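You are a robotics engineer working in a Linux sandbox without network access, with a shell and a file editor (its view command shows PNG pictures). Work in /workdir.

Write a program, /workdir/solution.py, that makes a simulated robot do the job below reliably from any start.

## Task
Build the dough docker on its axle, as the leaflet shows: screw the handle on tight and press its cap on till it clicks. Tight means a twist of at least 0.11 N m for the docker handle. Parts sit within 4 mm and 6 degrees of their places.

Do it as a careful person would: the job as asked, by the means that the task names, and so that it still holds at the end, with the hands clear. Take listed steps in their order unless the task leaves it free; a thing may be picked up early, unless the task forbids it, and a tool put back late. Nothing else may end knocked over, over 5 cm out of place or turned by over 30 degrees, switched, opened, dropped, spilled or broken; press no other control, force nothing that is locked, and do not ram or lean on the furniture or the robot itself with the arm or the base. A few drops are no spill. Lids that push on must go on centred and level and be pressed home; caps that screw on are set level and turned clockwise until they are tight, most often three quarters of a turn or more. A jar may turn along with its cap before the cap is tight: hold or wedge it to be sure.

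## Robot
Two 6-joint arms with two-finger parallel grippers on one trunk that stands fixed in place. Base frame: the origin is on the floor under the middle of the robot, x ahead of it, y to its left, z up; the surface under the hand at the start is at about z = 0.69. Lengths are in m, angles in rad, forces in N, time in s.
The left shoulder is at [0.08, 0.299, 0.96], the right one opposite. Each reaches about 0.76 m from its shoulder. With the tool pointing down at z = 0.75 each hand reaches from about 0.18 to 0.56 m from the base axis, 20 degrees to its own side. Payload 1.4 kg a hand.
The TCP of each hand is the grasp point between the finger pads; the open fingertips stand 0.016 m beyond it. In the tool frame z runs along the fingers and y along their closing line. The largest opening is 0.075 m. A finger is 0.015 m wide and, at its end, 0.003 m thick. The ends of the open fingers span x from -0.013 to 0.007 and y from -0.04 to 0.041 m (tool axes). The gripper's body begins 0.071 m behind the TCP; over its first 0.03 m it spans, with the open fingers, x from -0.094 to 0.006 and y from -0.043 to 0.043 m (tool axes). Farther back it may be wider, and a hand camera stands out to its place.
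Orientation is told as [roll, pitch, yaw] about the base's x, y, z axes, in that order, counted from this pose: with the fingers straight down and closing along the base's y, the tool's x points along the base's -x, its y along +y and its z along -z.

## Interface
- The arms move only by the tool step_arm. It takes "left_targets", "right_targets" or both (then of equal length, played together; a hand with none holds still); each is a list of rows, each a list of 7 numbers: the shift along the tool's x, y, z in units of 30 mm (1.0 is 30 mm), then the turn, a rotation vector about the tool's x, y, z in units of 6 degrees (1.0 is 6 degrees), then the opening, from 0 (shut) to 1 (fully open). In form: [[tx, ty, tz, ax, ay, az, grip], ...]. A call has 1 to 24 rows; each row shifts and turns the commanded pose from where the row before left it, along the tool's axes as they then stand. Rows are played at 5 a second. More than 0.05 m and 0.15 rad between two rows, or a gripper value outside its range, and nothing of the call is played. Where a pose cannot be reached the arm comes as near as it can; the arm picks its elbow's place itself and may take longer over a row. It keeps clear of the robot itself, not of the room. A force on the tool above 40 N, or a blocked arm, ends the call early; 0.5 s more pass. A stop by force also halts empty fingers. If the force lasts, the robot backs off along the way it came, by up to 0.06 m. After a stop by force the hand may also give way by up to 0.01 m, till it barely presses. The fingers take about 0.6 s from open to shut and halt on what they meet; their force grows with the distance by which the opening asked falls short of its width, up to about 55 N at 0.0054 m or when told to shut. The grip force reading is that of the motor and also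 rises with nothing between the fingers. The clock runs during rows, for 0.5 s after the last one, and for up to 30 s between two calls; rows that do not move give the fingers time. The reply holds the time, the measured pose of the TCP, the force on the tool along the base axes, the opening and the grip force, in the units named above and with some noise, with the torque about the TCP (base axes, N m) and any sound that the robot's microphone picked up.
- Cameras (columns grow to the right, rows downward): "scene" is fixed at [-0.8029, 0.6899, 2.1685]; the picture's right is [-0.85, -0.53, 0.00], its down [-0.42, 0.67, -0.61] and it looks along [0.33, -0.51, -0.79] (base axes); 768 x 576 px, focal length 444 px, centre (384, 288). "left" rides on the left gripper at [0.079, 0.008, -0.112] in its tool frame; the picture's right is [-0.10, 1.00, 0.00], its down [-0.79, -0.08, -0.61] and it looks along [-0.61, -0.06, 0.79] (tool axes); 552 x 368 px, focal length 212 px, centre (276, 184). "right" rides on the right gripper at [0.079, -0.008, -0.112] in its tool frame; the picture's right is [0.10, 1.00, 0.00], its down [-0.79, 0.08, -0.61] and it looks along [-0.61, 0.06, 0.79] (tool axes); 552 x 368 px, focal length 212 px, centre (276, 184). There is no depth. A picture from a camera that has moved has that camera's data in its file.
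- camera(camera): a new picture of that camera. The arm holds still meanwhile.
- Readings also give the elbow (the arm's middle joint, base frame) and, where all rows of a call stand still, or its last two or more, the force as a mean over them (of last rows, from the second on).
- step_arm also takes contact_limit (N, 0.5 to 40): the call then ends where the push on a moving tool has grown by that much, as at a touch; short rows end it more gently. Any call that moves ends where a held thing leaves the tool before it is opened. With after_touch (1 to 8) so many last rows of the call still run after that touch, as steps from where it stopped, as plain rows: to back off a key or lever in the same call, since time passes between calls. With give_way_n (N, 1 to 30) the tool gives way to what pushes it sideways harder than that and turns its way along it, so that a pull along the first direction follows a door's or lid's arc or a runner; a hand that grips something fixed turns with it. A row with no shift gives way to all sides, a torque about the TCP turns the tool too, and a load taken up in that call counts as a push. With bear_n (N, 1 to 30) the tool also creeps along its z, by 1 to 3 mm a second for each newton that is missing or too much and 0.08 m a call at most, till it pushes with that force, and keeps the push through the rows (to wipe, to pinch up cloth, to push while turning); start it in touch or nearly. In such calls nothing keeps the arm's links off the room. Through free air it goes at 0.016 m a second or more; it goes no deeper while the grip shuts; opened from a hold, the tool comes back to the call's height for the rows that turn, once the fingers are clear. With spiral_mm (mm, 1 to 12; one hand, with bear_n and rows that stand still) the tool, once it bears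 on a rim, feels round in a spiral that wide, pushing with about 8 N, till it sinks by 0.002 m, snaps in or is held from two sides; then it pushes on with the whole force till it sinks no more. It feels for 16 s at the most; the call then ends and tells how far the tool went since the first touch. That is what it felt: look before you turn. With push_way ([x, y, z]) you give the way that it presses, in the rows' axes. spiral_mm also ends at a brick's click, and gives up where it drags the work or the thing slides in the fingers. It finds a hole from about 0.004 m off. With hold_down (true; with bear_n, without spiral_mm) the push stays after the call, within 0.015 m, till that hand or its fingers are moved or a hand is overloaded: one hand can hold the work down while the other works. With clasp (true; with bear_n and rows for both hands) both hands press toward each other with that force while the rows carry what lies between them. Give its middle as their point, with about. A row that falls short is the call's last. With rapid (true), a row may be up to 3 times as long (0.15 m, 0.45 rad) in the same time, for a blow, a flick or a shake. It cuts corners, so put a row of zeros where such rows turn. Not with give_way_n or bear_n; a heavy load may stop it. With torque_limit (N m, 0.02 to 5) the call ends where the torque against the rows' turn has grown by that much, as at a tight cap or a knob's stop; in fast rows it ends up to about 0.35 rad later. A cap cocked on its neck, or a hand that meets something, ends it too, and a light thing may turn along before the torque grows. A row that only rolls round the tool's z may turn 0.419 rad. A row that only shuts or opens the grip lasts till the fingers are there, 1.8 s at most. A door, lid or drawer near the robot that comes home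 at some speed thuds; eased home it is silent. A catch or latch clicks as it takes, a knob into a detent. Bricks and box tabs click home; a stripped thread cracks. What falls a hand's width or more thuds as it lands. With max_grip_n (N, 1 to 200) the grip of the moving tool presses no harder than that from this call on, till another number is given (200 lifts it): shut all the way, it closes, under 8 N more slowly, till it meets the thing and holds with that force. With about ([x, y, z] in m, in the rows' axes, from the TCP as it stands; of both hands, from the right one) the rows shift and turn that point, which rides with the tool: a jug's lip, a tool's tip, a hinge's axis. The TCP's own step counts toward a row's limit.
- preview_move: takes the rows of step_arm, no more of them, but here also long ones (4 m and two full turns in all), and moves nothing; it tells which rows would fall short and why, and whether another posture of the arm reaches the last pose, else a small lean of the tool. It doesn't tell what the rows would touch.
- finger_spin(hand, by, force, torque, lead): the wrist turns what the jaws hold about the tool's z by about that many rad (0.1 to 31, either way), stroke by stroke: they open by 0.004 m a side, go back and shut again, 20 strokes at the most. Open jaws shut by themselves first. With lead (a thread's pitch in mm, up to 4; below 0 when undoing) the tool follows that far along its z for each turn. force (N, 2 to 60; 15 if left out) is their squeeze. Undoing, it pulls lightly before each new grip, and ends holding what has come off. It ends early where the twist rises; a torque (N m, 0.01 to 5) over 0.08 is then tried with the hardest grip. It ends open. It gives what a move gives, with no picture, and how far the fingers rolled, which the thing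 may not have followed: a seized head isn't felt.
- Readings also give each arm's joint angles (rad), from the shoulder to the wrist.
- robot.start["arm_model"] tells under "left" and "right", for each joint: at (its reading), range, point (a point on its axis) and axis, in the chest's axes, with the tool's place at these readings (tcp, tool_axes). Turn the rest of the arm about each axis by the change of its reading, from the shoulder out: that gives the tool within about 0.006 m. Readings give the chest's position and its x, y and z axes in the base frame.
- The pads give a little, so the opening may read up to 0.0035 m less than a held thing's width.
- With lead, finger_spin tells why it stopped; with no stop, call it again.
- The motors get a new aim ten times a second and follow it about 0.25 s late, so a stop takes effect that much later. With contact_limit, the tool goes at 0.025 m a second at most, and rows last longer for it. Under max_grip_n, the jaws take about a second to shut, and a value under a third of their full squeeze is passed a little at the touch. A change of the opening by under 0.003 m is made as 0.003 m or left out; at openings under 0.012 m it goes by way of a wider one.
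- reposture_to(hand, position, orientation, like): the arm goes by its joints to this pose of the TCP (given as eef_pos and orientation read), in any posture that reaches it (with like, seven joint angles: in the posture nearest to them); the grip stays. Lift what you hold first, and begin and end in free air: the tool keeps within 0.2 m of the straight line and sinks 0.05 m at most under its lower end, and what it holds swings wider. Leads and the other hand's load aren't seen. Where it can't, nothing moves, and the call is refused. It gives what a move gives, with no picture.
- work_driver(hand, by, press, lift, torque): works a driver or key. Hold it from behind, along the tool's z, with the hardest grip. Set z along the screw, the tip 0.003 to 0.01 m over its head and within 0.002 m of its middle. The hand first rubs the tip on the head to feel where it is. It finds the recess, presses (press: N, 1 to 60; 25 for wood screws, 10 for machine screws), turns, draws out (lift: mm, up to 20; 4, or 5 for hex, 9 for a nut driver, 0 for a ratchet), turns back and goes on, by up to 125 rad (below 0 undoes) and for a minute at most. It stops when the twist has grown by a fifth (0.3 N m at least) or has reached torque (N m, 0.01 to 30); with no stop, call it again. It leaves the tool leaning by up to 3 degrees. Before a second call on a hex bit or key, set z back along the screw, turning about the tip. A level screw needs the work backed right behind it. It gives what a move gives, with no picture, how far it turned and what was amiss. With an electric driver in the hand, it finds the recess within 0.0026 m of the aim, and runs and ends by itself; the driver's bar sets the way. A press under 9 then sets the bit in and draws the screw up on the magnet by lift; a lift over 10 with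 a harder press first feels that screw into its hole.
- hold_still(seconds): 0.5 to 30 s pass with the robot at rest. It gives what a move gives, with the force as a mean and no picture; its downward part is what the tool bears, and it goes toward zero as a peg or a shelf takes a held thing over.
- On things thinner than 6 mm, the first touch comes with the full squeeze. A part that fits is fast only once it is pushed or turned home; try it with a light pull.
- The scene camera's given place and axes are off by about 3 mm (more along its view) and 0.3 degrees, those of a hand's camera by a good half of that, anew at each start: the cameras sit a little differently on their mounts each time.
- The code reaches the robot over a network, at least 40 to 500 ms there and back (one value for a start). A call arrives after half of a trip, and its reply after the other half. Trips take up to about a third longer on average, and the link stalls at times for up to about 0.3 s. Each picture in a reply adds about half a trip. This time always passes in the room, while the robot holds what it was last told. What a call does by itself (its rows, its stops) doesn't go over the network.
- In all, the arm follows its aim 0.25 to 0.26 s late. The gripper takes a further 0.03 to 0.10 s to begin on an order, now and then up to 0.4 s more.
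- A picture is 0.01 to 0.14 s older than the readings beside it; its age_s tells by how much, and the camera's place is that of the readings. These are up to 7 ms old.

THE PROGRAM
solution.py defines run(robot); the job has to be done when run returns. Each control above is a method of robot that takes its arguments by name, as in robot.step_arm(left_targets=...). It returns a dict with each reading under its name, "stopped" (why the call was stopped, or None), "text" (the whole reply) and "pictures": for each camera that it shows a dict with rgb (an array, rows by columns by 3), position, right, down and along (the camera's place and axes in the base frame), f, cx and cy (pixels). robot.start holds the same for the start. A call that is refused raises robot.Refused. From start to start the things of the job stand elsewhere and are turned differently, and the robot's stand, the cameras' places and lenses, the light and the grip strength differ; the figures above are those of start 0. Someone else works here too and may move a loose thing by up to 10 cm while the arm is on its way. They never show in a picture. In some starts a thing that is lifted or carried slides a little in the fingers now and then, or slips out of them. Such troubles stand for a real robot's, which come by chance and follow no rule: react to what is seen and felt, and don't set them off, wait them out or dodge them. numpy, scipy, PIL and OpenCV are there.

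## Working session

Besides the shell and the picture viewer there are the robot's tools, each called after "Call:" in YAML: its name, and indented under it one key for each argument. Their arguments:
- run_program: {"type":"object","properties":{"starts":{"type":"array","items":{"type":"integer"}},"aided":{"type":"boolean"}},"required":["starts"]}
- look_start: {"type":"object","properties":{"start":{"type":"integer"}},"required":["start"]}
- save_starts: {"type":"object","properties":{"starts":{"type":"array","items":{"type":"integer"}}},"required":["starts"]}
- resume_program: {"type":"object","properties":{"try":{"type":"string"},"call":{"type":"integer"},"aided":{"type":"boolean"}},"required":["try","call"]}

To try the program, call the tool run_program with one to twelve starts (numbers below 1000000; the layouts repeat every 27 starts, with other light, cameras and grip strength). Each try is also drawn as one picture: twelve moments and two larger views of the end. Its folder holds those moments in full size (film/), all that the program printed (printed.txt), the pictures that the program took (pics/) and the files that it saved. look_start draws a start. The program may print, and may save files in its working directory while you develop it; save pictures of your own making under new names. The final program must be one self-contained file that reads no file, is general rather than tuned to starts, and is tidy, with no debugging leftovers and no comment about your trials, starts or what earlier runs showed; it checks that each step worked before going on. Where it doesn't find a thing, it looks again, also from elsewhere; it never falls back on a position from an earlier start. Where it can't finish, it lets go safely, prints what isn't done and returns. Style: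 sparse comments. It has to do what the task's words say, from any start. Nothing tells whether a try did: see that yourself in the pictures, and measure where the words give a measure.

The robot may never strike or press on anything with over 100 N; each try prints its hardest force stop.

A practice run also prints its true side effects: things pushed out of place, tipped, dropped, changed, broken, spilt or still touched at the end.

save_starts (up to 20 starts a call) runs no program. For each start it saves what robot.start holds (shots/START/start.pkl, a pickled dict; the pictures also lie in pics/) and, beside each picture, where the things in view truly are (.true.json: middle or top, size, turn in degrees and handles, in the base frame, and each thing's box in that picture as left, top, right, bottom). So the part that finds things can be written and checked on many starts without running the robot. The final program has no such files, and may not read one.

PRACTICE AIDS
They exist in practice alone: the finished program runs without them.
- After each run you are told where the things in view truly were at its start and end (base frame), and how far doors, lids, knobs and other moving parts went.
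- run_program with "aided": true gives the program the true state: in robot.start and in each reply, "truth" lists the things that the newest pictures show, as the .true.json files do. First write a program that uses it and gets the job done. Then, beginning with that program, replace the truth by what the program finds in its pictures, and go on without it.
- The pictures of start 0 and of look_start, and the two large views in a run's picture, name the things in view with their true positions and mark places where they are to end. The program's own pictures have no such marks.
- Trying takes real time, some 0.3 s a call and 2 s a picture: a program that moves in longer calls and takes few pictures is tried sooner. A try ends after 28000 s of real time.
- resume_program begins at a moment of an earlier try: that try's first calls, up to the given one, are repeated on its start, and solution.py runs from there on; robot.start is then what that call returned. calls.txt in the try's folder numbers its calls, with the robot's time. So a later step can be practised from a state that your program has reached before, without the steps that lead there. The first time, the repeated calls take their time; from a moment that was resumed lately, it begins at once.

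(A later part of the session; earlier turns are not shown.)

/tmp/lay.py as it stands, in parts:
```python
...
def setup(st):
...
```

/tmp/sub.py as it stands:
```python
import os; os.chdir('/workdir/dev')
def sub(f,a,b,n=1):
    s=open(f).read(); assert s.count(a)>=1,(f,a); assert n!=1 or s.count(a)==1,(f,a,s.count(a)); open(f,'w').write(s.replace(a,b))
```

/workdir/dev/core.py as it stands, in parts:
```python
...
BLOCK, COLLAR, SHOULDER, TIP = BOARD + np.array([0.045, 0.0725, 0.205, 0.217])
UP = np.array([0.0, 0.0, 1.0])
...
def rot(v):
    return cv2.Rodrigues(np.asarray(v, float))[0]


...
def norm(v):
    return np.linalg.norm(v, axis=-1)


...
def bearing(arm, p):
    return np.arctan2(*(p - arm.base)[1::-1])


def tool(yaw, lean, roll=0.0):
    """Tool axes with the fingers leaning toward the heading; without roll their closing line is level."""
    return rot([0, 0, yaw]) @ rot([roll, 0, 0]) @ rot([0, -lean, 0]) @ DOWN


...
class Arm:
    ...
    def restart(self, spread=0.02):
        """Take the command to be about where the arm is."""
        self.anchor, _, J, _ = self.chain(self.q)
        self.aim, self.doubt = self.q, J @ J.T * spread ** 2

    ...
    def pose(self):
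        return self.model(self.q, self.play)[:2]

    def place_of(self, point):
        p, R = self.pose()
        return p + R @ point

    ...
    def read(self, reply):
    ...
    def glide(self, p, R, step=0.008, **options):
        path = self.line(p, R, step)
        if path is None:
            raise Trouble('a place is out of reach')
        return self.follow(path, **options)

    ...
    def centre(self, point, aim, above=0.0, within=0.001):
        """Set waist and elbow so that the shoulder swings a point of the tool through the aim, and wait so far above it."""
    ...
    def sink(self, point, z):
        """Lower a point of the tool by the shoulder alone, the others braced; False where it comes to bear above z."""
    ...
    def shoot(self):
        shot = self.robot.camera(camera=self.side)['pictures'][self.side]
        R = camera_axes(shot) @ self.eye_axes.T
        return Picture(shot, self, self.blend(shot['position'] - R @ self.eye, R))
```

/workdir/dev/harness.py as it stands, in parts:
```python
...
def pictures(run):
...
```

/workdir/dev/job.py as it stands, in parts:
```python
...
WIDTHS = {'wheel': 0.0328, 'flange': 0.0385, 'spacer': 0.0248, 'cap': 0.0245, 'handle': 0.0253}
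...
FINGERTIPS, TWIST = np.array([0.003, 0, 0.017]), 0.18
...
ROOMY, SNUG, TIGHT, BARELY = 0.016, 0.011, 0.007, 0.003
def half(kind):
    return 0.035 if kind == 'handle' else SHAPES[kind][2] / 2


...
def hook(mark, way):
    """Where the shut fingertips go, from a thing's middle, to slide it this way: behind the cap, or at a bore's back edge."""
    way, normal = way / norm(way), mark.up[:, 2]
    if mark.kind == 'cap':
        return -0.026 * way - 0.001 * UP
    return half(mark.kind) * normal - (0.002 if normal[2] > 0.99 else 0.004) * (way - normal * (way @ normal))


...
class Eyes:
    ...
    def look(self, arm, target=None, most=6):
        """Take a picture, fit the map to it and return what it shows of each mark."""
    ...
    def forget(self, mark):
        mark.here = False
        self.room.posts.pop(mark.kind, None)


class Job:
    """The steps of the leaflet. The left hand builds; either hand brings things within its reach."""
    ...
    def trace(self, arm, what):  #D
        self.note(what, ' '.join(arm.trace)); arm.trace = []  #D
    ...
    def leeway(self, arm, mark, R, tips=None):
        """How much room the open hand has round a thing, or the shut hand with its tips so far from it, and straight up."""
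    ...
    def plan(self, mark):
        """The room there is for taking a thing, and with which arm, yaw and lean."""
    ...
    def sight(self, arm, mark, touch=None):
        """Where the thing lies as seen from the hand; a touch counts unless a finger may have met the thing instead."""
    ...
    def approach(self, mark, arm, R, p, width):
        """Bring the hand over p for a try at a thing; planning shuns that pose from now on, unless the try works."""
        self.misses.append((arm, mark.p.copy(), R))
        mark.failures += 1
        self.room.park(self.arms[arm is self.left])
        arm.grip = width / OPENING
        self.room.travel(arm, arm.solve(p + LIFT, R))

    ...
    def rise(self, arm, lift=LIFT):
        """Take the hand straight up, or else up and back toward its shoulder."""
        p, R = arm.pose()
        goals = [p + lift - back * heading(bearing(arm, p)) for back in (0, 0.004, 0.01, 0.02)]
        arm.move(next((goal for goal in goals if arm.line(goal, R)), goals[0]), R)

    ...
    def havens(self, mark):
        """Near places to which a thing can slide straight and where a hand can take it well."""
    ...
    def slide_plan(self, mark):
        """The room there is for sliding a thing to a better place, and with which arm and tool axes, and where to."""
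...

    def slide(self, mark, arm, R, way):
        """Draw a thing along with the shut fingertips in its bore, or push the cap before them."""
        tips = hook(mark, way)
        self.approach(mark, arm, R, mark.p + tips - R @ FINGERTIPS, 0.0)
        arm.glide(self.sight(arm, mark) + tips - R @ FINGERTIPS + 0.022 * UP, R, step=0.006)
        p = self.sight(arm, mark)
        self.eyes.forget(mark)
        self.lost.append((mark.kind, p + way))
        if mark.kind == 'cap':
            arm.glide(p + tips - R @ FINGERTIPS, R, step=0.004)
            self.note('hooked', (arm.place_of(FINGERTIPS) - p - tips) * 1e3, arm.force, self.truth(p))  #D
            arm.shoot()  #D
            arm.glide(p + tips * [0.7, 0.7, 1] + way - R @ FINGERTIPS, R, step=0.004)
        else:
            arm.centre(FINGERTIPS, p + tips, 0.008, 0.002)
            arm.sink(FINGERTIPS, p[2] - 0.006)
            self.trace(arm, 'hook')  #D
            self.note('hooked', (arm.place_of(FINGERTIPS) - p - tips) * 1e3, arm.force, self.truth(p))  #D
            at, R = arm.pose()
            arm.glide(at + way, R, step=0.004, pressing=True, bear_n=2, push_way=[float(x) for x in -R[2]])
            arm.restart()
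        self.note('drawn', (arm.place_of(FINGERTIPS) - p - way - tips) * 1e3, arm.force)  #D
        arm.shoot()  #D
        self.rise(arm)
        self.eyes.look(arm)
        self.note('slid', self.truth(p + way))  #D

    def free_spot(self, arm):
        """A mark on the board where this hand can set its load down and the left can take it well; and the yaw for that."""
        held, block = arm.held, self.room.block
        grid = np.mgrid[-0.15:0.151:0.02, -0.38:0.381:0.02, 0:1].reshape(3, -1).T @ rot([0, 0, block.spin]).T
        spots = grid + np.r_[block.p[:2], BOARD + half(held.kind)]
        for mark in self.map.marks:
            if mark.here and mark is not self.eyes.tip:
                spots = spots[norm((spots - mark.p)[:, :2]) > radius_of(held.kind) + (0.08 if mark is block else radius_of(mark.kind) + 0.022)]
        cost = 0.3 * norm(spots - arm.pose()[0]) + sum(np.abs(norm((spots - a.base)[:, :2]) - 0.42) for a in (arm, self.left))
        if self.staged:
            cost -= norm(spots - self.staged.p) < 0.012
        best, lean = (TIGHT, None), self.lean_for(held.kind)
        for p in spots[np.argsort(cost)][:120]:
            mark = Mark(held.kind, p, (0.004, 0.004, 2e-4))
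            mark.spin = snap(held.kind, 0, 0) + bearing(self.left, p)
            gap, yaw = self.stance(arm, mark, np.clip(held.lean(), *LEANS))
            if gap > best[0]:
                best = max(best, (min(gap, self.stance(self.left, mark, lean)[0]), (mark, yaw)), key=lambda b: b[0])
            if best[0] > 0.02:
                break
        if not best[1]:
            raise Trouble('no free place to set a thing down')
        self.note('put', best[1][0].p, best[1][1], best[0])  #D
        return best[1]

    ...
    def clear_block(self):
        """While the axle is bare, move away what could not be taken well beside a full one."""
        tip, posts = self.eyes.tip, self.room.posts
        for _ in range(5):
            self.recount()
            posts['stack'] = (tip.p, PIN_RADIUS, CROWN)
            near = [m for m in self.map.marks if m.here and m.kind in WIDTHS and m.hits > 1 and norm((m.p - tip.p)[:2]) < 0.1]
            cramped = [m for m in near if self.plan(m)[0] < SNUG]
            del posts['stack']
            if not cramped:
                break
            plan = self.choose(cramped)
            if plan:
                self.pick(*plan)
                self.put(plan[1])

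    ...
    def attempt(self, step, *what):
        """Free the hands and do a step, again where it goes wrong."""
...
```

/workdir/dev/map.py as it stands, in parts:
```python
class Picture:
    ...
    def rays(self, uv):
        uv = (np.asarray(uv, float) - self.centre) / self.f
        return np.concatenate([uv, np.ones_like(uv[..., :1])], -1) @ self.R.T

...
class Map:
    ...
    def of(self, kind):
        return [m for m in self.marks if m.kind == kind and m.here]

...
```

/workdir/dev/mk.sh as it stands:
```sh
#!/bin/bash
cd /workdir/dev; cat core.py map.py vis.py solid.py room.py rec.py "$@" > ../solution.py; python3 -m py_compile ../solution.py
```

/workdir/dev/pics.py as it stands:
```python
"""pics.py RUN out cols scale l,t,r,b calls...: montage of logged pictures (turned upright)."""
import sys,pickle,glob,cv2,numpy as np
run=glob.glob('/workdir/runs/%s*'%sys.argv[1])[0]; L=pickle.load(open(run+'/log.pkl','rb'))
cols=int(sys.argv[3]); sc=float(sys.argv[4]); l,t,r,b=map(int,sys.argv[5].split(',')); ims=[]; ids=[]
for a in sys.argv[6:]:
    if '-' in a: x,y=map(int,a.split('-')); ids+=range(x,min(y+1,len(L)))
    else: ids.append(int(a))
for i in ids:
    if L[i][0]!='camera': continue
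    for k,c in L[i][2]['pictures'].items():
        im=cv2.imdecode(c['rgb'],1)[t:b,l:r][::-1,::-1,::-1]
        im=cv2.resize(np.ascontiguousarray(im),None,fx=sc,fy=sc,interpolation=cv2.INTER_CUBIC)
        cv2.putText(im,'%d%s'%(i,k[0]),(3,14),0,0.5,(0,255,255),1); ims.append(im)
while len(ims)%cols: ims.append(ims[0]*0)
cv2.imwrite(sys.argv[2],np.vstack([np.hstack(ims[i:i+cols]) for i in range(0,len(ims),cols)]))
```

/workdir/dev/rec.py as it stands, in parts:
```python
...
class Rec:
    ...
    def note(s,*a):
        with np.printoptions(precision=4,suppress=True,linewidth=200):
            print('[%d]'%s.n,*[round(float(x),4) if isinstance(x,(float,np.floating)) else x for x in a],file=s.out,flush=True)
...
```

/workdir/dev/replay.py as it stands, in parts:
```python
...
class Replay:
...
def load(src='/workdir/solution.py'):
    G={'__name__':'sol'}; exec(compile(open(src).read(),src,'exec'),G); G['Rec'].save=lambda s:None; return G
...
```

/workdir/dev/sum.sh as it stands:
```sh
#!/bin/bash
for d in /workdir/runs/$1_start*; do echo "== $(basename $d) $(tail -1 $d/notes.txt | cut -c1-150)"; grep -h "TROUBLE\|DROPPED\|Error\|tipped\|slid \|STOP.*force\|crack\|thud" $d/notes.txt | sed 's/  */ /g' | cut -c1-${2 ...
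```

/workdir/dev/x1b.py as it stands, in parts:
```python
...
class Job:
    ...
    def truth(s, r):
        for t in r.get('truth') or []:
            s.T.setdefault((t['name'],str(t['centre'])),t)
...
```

```bash
cd /workdir/runs; for s in 35 10 21 53 17 47 5 23; do echo "== $s"; grep -h "TROUBLE\|slide plan\|tipped\|hooked\|drawn\|slid \|HARD\|END\|CLEARED\|Error\|middle\|shut\|search" 026_start$s/notes.txt | sed 's/  */ /g' | cut -c1-150 | head -24; done
```

```text
== 35
[37] search wheel [0.3597 0.1381 0.702 ]
[40] search wheel [0.3597 0.1381 0.702 ]
[42] search wheel [0.2603 0.2781 0.702 ]
[45] search wheel [0.2603 0.2781 0.702 ]
[48] search wheel [ 0.2584 -0.0019 0.702 ]
[52] search wheel [ 0.2584 -0.0019 0.702 ]
[54] search wheel [0.4902 0.2766 0.702 ]
[58] search wheel [0.4902 0.2766 0.702 ]
[60] tipped 0.4544 [0.5652 0.4161 0.7014] TRUE wheel d=[ 1.2 -2.9 0.4] yaw -125.0 tilt 22
[60] CLEARED
[60] HARD [('wheel', array([0.5652, 0.4161, 0.7024]))]
[60] slide plan [0.5652 0.4161 0.7024] 0.022 ('left', array([ 0.4239, 0.0974, -0.9004]), array([-0.06 , 0. , 0.0041]))
[71] hooked [ 1.1556 -0.9029 -7.0185] [-2.8 0.6 4.4] TRUE wheel d=[ 0.3 -3. 1.3] yaw -125.0 tilt 22
[72] drawn [52.9688 -0.5904 -5.4439] [ 4. -0.4 3.5]
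[76] slid TRUE wheel d=[-17.7 2. 0.4] yaw -122.0 tilt 0
[76] END Counter({'wheel': 7, 'spacer': 6, 'flange': 2, 'cap': 1, 'block': 1, 'tip': 1, 'handle': 1})
== 10
[37] search wheel [ 0.4526 -0.0088 0.702 ]
[40] search wheel [ 0.4526 -0.0088 0.702 ]
[42] search wheel [0.351 0.1293 0.702 ]
[47] search wheel [0.351 0.1293 0.702 ]
[49] search wheel [ 0.3541 -0.1507 0.702 ]
[54] search wheel [ 0.3541 -0.1507 0.702 ]
[56] search wheel [0.581 0.1318 0.702 ]
[61] tipped 0.5845 [0.6534 0.3046 0.7009] TRUE wheel d=[-10.6 3.6 -0.1] yaw 109.0 tilt 21
[61] CLEARED
[61] HARD [('wheel', array([0.6534, 0.3046, 0.7019]))]
[61] slide plan [0.6534 0.3046 0.7019] -1.0 []
[61] TROUBLE a wheel cannot be reached
[61] HARD [('wheel', array([0.6534, 0.3046, 0.7019]))]
[61] slide plan [0.6534 0.3046 0.7019] -1.0 []
[61] TROUBLE a wheel cannot be reached
[61] HARD [('wheel', array([0.6534, 0.3046, 0.7019]))]
[61] slide plan [0.6534 0.3046 0.7019] -1.0 []
[61] TROUBLE a wheel cannot be reached
[61] HARD [('wheel', array([0.6534, 0.3046, 0.7019]))]
[61] slide plan [0.6534 0.3046 0.7019] -1.0 []
[61] TROUBLE a wheel cannot be reached
[61] HARD [('wheel', array([0.6534, 0.3046, 0.7019]))]
[61] slide plan [0.6534 0.3046 0.7019] -1.0 []
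[61] TROUBLE a wheel cannot be reached
== 21
[37] search wheel [ 0.4573 -0.0084 0.702 ]
[40] search wheel [ 0.4573 -0.0084 0.702 ]
[43] search wheel [ 0.3588 -0.1488 0.702 ]
[45] search wheel [ 0.3588 -0.1488 0.702 ]
[47] search wheel [0.3576 0.1312 0.702 ]
[52] search wheel [0.3576 0.1312 0.702 ]
[54] search wheel [ 0.5888 -0.1478 0.702 ]
[59] search wheel [ 0.5888 -0.1478 0.702 ]
[61] search wheel [0.5876 0.1322 0.702 ]
[66] tipped 0.5912 [0.6536 0.3139 0.7043] TRUE wheel d=[ 0.6 1.9 -0.7] yaw -59.0 tilt 30
[66] CLEARED
[66] HARD [('wheel', array([0.6536, 0.3139, 0.705 ]))]
[66] slide plan [0.6536 0.3139 0.705 ] 0.022 ('left', array([ 0.644 , 0.0152, -0.7648]), array([-0.06 , 0. , 0.0015]))
[79] hooked [ 2.9849 -1.0654 -4.2688] [-2.4 0.1 4.8] TRUE wheel d=[-0.7 3.5 0.8] yaw -59.0 tilt 29
[80] drawn [33.0461 -2.0315 -4.2597] [ 2.9 -0.2 2.1]
[85] slid TRUE wheel d=[-20.7 3.5 0.3] yaw -56.0 tilt 0
[85] END Counter({'wheel': 7, 'spacer': 6, 'flange': 2, 'cap': 1, 'block': 1, 'tip': 1, 'handle': 1})
== 53
[38] search spacer [0.4597 0.1406 0.702 ]
[40] search spacer [0.4597 0.1406 0.702 ]
[42] search spacer [0.3585 0.2802 0.702 ]
[44] search spacer [0.3585 0.2802 0.702 ]
[46] search spacer [0.3588 0.0002 0.702 ]
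[48] search spacer [0.3588 0.0002 0.702 ]
[50] search spacer [0.5885 0.2804 0.702 ]
[53] search spacer [0.5885 0.2804 0.702 ]
[55] CLEARED
[55] HARD [('spacer', array([0.5126, 0.1287, 0.706 ]))]
[55] slide plan [0.5126 0.1287 0.706 ] 0.0069 ('left', array([ 0.0307, -0.509 , -0.8602]), array([0.052, 0.03 , 0. ]))
[63] hooked [ 1.4797 1.1239 -2.3102] [-0.4 0.3 5.3] TRUE ring d=[-0.5 0.8 -0. ] yaw -82.0 tilt 0
[64] drawn [ 1.8406 -7.4766 -0.5464] [-4.1 -0.7 2. ]
[68] slid TRUE ring d=[ 3.5 8.8 -0. ] yaw -89.0 tilt 0
[68] END Counter({'wheel': 7, 'spacer': 6, 'flange': 2, 'cap': 1, 'block': 1, 'tip': 1, 'handle': 1})
== 17
[35] slide plan [0.5267 0.085 0.706 ] 0.0126 ('right', array([ 0.1648, 0.6625, -0.7307]), array([ 0.02 , -0.0346, 0. ]))
[46] hooked [-1.3171 -1.5733 -4.0991] [-2.3 -1.5 3.8] TRUE ring d=[-2.2 -2.5 -0. ] yaw -18.0 tilt 0
[47] drawn [ 3.3417 9.6146 -3.1288] [-4.7 -1. 3.3]
[51] slid TRUE ring d=[ 3.8 -8.2 0. ] yaw -12.0 tilt 0
[51] search spacer [0.5468 0.0508 0.702 ]
[56] CLEARED
[56] END Counter({'wheel': 7, 'spacer': 6, 'flange': 2, 'cap': 1, 'block': 1, 'tip': 1, 'handle': 1})
== 47
[50] shut 0.0246 [ 0.3664 -0.6819 -2.4975] [-1.7 0.9 6.7]
[61] CLEARED
[61] HARD [('wheel', array([0.2305, 0.253 , 0.7065]))]
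[61] slide plan [0.2305 0.253 0.7065] 0.016 ('left', array([-0.2259, -0.1905, -0.9553]), array([ 0.1039, 0.06 , -0. ]))
[71] hooked [ 2.7968 -0.9933 1.9699] [ 0.4 -0.8 5.8] TRUE wheel d=[-4.9 1.1 0.5] yaw -90.0 tilt 0
[73] drawn [-10.4679 -5.9787 -6.8456] [-2.7 -0.7 2.9]
[77] slid TRUE wheel d=[-41. 72.1 0.5] yaw 0.0 tilt 0
[77] HARD [('wheel', array([0.2365, 0.2594, 0.7065]))]
[77] slide plan [0.2365 0.2594 0.7065] 0.0172 ('left', array([-0.284 , -0.488 , -0.8253]), array([ 0.1039, 0.06 , -0. ]))
[87] hooked [6.4228 0.7842 2.5354] [0.5 1.5 4.5] TRUE wheel d=[-4.7 2.5 0.5] yaw -90.0 tilt 0
[89] drawn [-1.7305 -6.6515 2.3097] [-3.1 -0.6 3.7]
[93] slid TRUE wheel d=[12.2 5.5 0.5] yaw -107.0 tilt 0
[93] END Counter({'wheel': 7, 'spacer': 6, 'flange': 2, 'block': 1, 'tip': 1, 'handle': 1, 'cap': 1})
== 5
[47] shut 0.0245 [ 0.1356 0.0536 -2.5301] [-0.9 0.4 7. ]
[57] CLEARED
[57] END Counter({'wheel': 7, 'spacer': 6, 'flange': 2, 'block': 1, 'tip': 1, 'handle': 1, 'cap': 1})
== 23
[36] CLEARED
[36] END Counter({'wheel': 7, 'spacer': 6, 'flange': 2, 'cap': 1, 'block': 1, 'tip': 1, 'handle': 1})
```

```bash
cd /workdir/dev; sed -n '/HARD/,$p' ../runs/026_start47/notes.txt | grep -v "solid\|plan " | cut -c1-220 | head -40; python3 pics.py 026_start47 /tmp/v144.png 4 2.4 180,60,372,260 62-93
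```

```text
[61] HARD [('wheel', array([0.2305, 0.253 , 0.7065]))]
[64]    target 0.4375 (np.True_, array([2.9655, 7.8768]))
[64] look left 3 3 3.7653
[66]    target 0.4598 (np.True_, array([0.5323, 1.6889]))
[66] look left 2 2 0.5335
[71] hook (1.6 -37.8 21.9) (-0.2 -0.5 10.8) 18.2/3/0.4/[-3.7 0.8] 15.8/6/0.5/[-3.3 0.8] 13.4/5/0.8/[-3.8 0.8] 12.5/15/5.8/[-1.4 0.3]
[71] hooked [ 2.7968 -0.9933  1.9699] [ 0.4 -0.8  5.8] TRUE wheel d=[-4.9  1.1  0.5] yaw -90.0 tilt 0
[73] drawn [-10.4679  -5.9787  -6.8456] [-2.7 -0.7  2.9]
[77]    new wheel [0.2361 0.2597 0.7065] 0.5042
[77] look left 4 3 0.434
[77] slid TRUE wheel d=[-41.   72.1   0.5] yaw 0.0 tilt 0
[77] HARD [('wheel', array([0.2365, 0.2594, 0.7065]))]
[80]    target 0.4261 (np.True_, array([1.0662, 0.2383]))
[80] look left 2 2 0.9364
[82]    target 0.4897 (np.True_, array([0.5478, 0.7833]))
[82] look left 2 1 0.1178
[87] hook (0.6 -37.0 21.6) (0.5 0.6 10.2) 17.9/4/1.1/[-3.8 -0.3] 14.9/3/1.0/[-3.9 -0.4] 13.3/11/3.4/[-1.9 -0.1] 13.0/19/4.5/[-0.4 -0.2]
[87] hooked [6.4228 0.7842 2.5354] [0.5 1.5 4.5] TRUE wheel d=[-4.7  2.5  0.5] yaw -90.0 tilt 0
[89] drawn [-1.7305 -6.6515  2.3097] [-3.1 -0.6  3.7]
[93]    new wheel [0.3242 0.3168 0.7065] 0.397
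[93] look left 6 5 1.3116
[93] slid TRUE wheel d=[12.2  5.5  0.5] yaw -107.0 tilt 0
[93] END Counter({'wheel': 7, 'spacer': 6, 'flange': 2, 'block': 1, 'tip': 1, 'handle': 1, 'cap': 1})
```

View /tmp/v144.png

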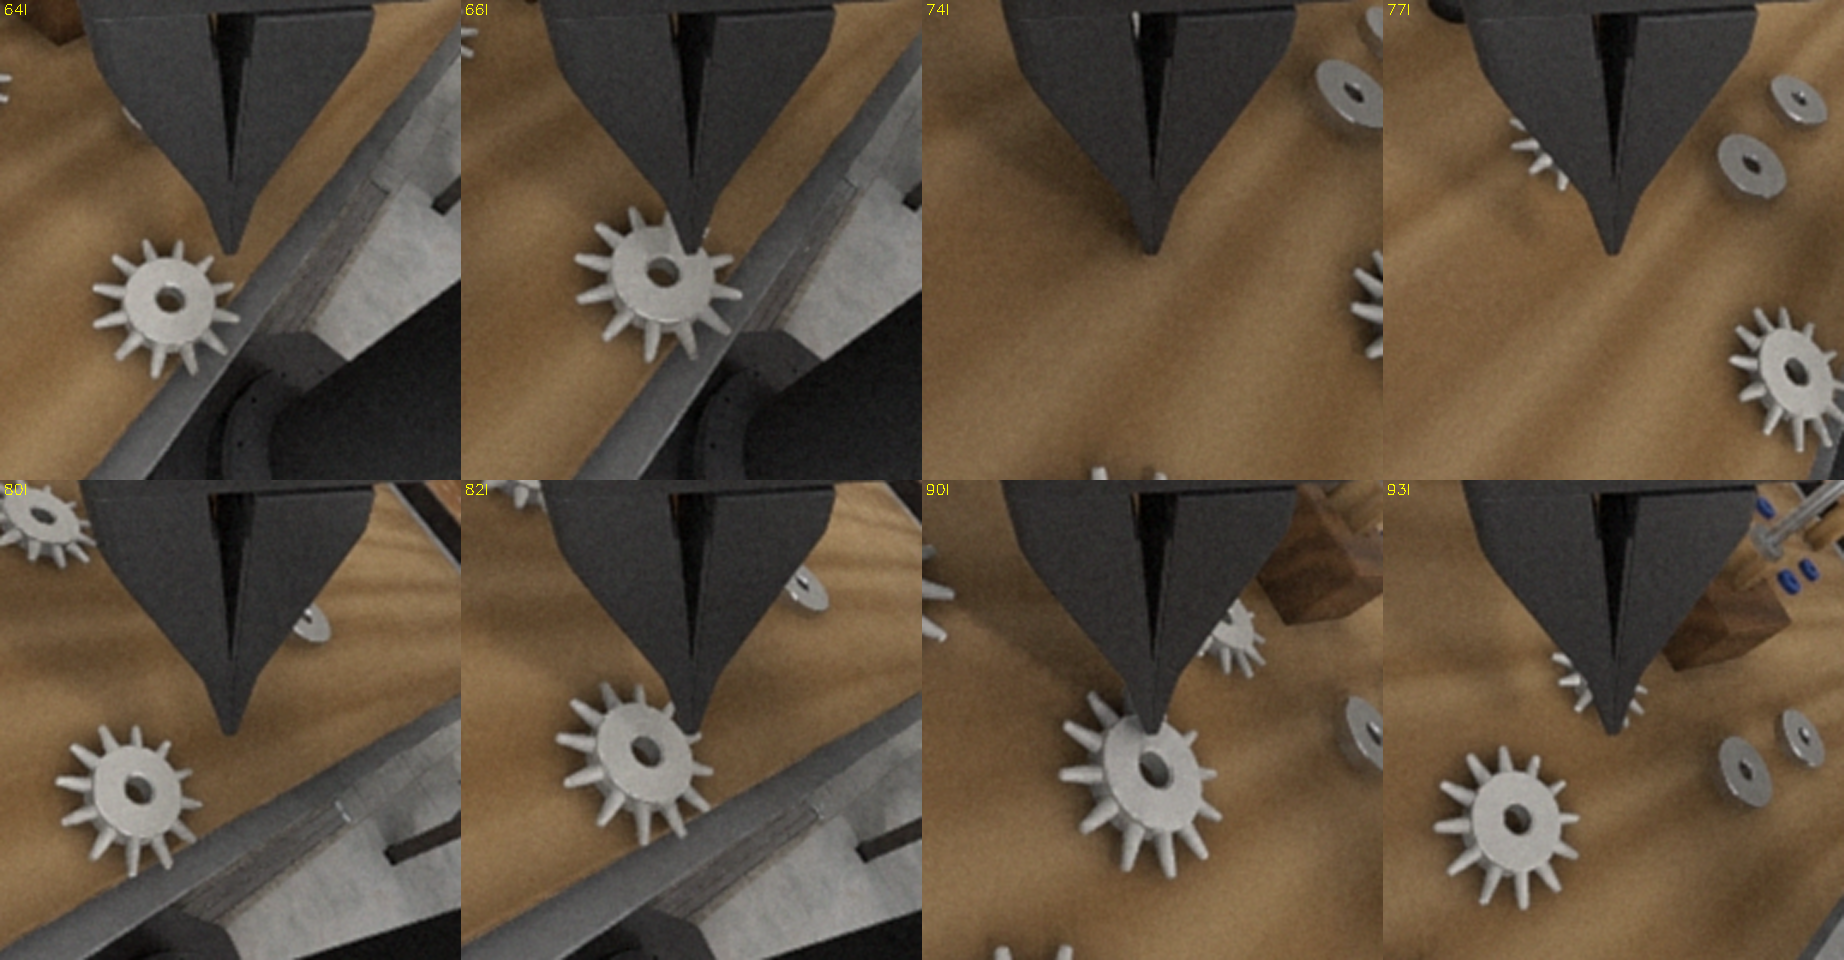

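```bash
cd /workdir/dev; sed -n 20,40p replay.py; cat > /tmp/t41.py <<'E'
import sys; sys.path.insert(0,'/workdir/dev'); from replay import *
import os; os.makedirs('/tmp/rp',exist_ok=True); os.chdir('/tmp/rp')
G=load(); globals().update({k:v for k,v in G.items() if k[0]!='_'})
robot=Rec(Replay('/workdir/runs/026_start10')); job=Job(robot); eyes=job.eyes
job.attempt(eyes.survey); job.lost += [(kind, eyes.tip.p) for kind in job.due]; job.attempt(job.clear_block)
m=[m for m in job.map.marks if m.up[2,2]<0.99][0]; print(m.p)
m.here=False
H=list(job.havens(m)); print([h.p for h in H])
for lean in (0.2,0.45,0.7):
  for turn in (-0.6,-0.3,0,0.3):
    R=tool(bearing(job.left,m.p)+turn,lean); print(lean,turn,job.leeway(job.left,m,R,half('wheel')*UP))
for o in job.map.of('wheel'): o.here=False
m.here=True; print(job.slide_plan(m))
E
python3 /tmp/t41.py 2>&1 | tail -30
```

```text
            s.extra=0; s.i+=1
            while kind(*s.L[s.i][:2])!=want and kind(*s.L[s.i][:2]).endswith('move'): s.i+=1
            m,k,r=s.L[s.i]
            if kind(m,k)!=want: raise End('call %d differs: %s, logged %s'%(s.i,want,kind(m,k)))
            r=dict(r)
            if r.get('pictures'): r['pictures']={a:dict(c,rgb=cv2.imdecode(c['rgb'],1)) for a,c in r['pictures'].items()}
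            return r
        return g
def load(src='/workdir/solution.py'):
    G={'__name__':'sol'}; exec(compile(open(src).read(),src,'exec'),G); G['Rec'].save=lambda s:None; return G
if __name__=='__main__':
    import os,glob
    run=glob.glob('/workdir/runs/%s*'%sys.argv[1])[0]; os.chdir('/tmp'); G=load()
    try: G['run'](Replay(run,int(sys.argv[2]) if len(sys.argv)>2 else 1e9))
    except End as e: print(e)
  File "/workdir/solution.py", line 1717, in clear_block
    self.recount()
    ~~~~~~~~~~~~^^
  File "/workdir/solution.py", line 1691, in recount
    self.eyes.search(kind, self.due[kind], place)
    ~~~~~~~~~~~~~~~~^^^^^^^^^^^^^^^^^^^^^^^^^^^^^
  File "/workdir/solution.py", line 1392, in search
    if not any(self.view(arm, p, turn) for arm in sorted(self.arms, key=lambda a: norm(p - a.base))):
           ~~~^^^^^^^^^^^^^^^^^^^^^^^^^^^^^^^^^^^^^^^^^^^^^^^^^^^^^^^^^^^^^^^^^^^^^^^^^^^^^^^^^^^^^^
  File "/workdir/solution.py", line 1392, in <genexpr>
    if not any(self.view(arm, p, turn) for arm in sorted(self.arms, key=lambda a: norm(p - a.base))):
               ~~~~~~~~~^^^^^^^^^^^^^^
  File "/workdir/solution.py", line 1378, in view
    self.room.travel(arm, q)
    ~~~~~~~~~~~~~~~~^^^^^^^^
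  File "/workdir/solution.py", line 1085, in travel
    if not arm.follow(path):
           ~~~~~~~~~~^^^^^^
  File "/workdir/solution.py", line 261, in follow
    if not self.send(rows, **options):
           ~~~~~~~~~^^^^^^^^^^^^^^^^^
  File "/workdir/solution.py", line 235, in send
    self.read(self.robot.step_arm(**{self.side + '_targets': rows[first:first + 24]}, **options))
              ~~~~~~~~~~~~~~~~~~~^^^^^^^^^^^^^^^^^^^^^^^^^^^^^^^^^^^^^^^^^^^^^^^^^^^^^^^^^^^^^^^
  File "/workdir/solution.py", line 1103, in g
    r=f(**kw); s.n+=1; k=dict(r)
  File "/workdir/dev/replay.py", line 23, in g
    if kind(m,k)!=want: raise End('call %d differs: %s, logged %s'%(s.i,want,kind(m,k)))
                        ^^^^^^^^^^^^^^^^^^^^^^^^^^^^^^^^^^^^^^^^^^^^^^^^^^^^^^^^^^^^^^^^
replay.End: call 61 differs: leftjaws, logged camera
```

```bash
cd /workdir/dev; grep "mark wheel\|mark tip\|mark block" ../runs/026_start10/notes.txt | cut -c1-120; cat > /tmp/t41.py <<'E'
exec(open('/tmp/lay.py').read())
job=setup(10)
for m in job.map.marks: m.p=m.p-[0.007,0,0]
job.room.posts['axle']=(job.eyes.tip.p,0.012,TIP)
m=[m for m in job.map.of('wheel') if m.tilt>5][0]; m.p=np.array([0.6534,0.3046,0.7019]); m.up=rot([0,0.43,0]); m.here=False
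H=list(job.havens(m)); print([h.p for h in H])
for lean in (0.2,0.45,0.7):
    print(lean,[round(job.leeway(job.left,m,tool(bearing(job.left,m.p)+turn,lean),half('wheel')*UP),3) for turn in (-0.6,-0.3,0,0.3)])
m.here=True; print(job.slide_plan(m))
for o in job.map.of('wheel'): o.here=False
m.here=True; print(job.slide_plan(m))
E
python3 /tmp/t41.py 2>&1 | tail -30
```

```text
[61] mark wheel 6 True [0.4269 0.3354 0.7065] 0.4073 TRUE wheel d=[-9.1  1.4  0.5] yaw 173.0 tilt 0
[61] mark wheel 8 True [0.4328 0.2294 0.7065] 0.3537 TRUE wheel d=[-8.2  1.4  0.5] yaw 19.0 tilt 0
[61] mark wheel 13 True [0.3876 0.1347 0.7067] 0.2221 TRUE wheel d=[-7.4  0.7  0.7] yaw -137.0 tilt 0
[61] mark wheel 10 True [0.5577 0.2412 0.7065] 0.2879 TRUE wheel d=[-8.3  2.2  0.5] yaw 166.0 tilt 0
[61] mark wheel 7 True [0.5328 0.3231 0.7065] 0.4744 TRUE wheel d=[-9.2  2.1  0.5] yaw -93.0 tilt 0
[61] mark wheel 7 True [0.2783 0.144  0.7066] -0.0335 TRUE wheel d=[-7.7  0.   0.6] yaw 148.0 tilt 0
[61] mark block 12 True [ 0.4522 -0.0089  0.7469] 0.011 TRUE ring d=[-36.8  73.1  40.9] yaw -74.0 tilt 0
[61] mark tip 6 True [ 0.453  -0.0081  0.9191] 0.0 TRUE ring d=[-36.   73.9 213.1] yaw -74.0 tilt 0
[61] mark wheel 0 True [0.6534 0.3046 0.7019] 0.0 TRUE wheel d=[-10.6   3.6   0.9] yaw 109.0 tilt 21
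[]
0.2 [-1.0, -1.0, -1.0, -1.0]
0.45 [-1.0, np.float64(0.005), np.float64(0.01), np.float64(0.005)]
0.7 [0.022, np.float64(0.02), np.float64(0.02), 0.022]
(-1.0,)
(0.022, <sol.Arm object at 0x7f09d5c7c050>, array([[-0.765, -0.008,  0.644],
       [-0.006,  1.   ,  0.005],
       [-0.644,  0.   , -0.765]]), array([-0.06 ,  0.   ,  0.005]))
```

```bash
cd /workdir/dev; PYTHONPATH=/tmp python3 - <<'E'
from sub import *
J='job.py'
s=open(J).read()
a=s.index("    def slide(self, mark, arm, R, way):"); b=s.index("    def free_spot(self")
s=s[:a]+'''    def dip(self, arm, mark, p, tips):
        """Set the shut fingertips into a part's bore, or else on its top right behind that."""
        for _ in range(3):
            arm.centre(FINGERTIPS, p + tips, 0.008, 0.0015)
            arm.sink(FINGERTIPS, p[2] - 0.006)
            self.trace(arm, 'hook')  #D
            self.note('hooked', (arm.place_of(FINGERTIPS) - p - tips) * 1e3, arm.force, self.truth(p))  #D
            find = (arm.place_of(FINGERTIPS) - p - tips) @ mark.up[:, 2] > -0.0025 and self.eyes.look(arm, mark).get(mark)
            if not find:
                break
            at, picture = arm.place_of(FINGERTIPS) - tips, self.map.pictures[-1]
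            ray = picture.rays(find.uv)
            p = picture.p + ray * ((at - picture.p) @ mark.up[:, 2]) / (ray @ mark.up[:, 2])
            self.note('hooked seen', (at - p) * 1e3)  #D
            if norm(at - p) < 0.0028:
                break

    def slide(self, mark, arm, R, way):
        """Draw a thing along with the shut fingertips in its bore, or push the cap before them."""
        tips = hook(mark, way)
        self.approach(mark, arm, R, mark.p + tips - R @ FINGERTIPS, 0.0)
        arm.glide(self.sight(arm, mark) + tips - R @ FINGERTIPS + 0.022 * UP, R, step=0.006)
        p = self.sight(arm, mark)
        if mark.kind == 'cap':
            arm.glide(p + tips - R @ FINGERTIPS, R, step=0.004)
            self.note('hooked', (arm.place_of(FINGERTIPS) - p - tips) * 1e3, arm.force, self.truth(p))  #D
            arm.shoot()  #D
            arm.glide(p + tips * [0.7, 0.7, 1] + way - R @ FINGERTIPS, R, step=0.004)
        else:
            self.dip(arm, mark, p, tips)
            at, R = arm.pose()
            arm.glide(at + way, R, step=0.004, pressing=True, bear_n=2, push_way=[float(x) for x in -R[2]])
            arm.restart()
        self.eyes.forget(mark)
        self.lost.append((mark.kind, p + way))
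        self.note('drawn', (arm.place_of(FINGERTIPS) - p - way - tips) * 1e3, arm.force)  #D
        arm.shoot()  #D
        self.rise(arm)
        self.eyes.look(arm)
        self.note('slid', self.truth(p + way))  #D

'''+s[b:]
open(J,'w').write(s)
sub(J,"""            near = [m for m in self.map.marks if m.here and m.kind in WIDTHS and m.hits > 1 and norm((m.p - tip.p)[:2]) < 0.1]
            cramped = [m for m in near if self.plan(m)[0] < SNUG]
""","""            known = [m for kind, count in self.due.items() for m in sorted(self.map.of(kind), key=lambda m: -m.hits)[:count]]
            cramped = [m for m in known if norm((m.p - tip.p)[:2]) < 0.1 and self.plan(m)[0] < SNUG]
""")
E
./mk.sh job.py
```

```text
(no output)
```

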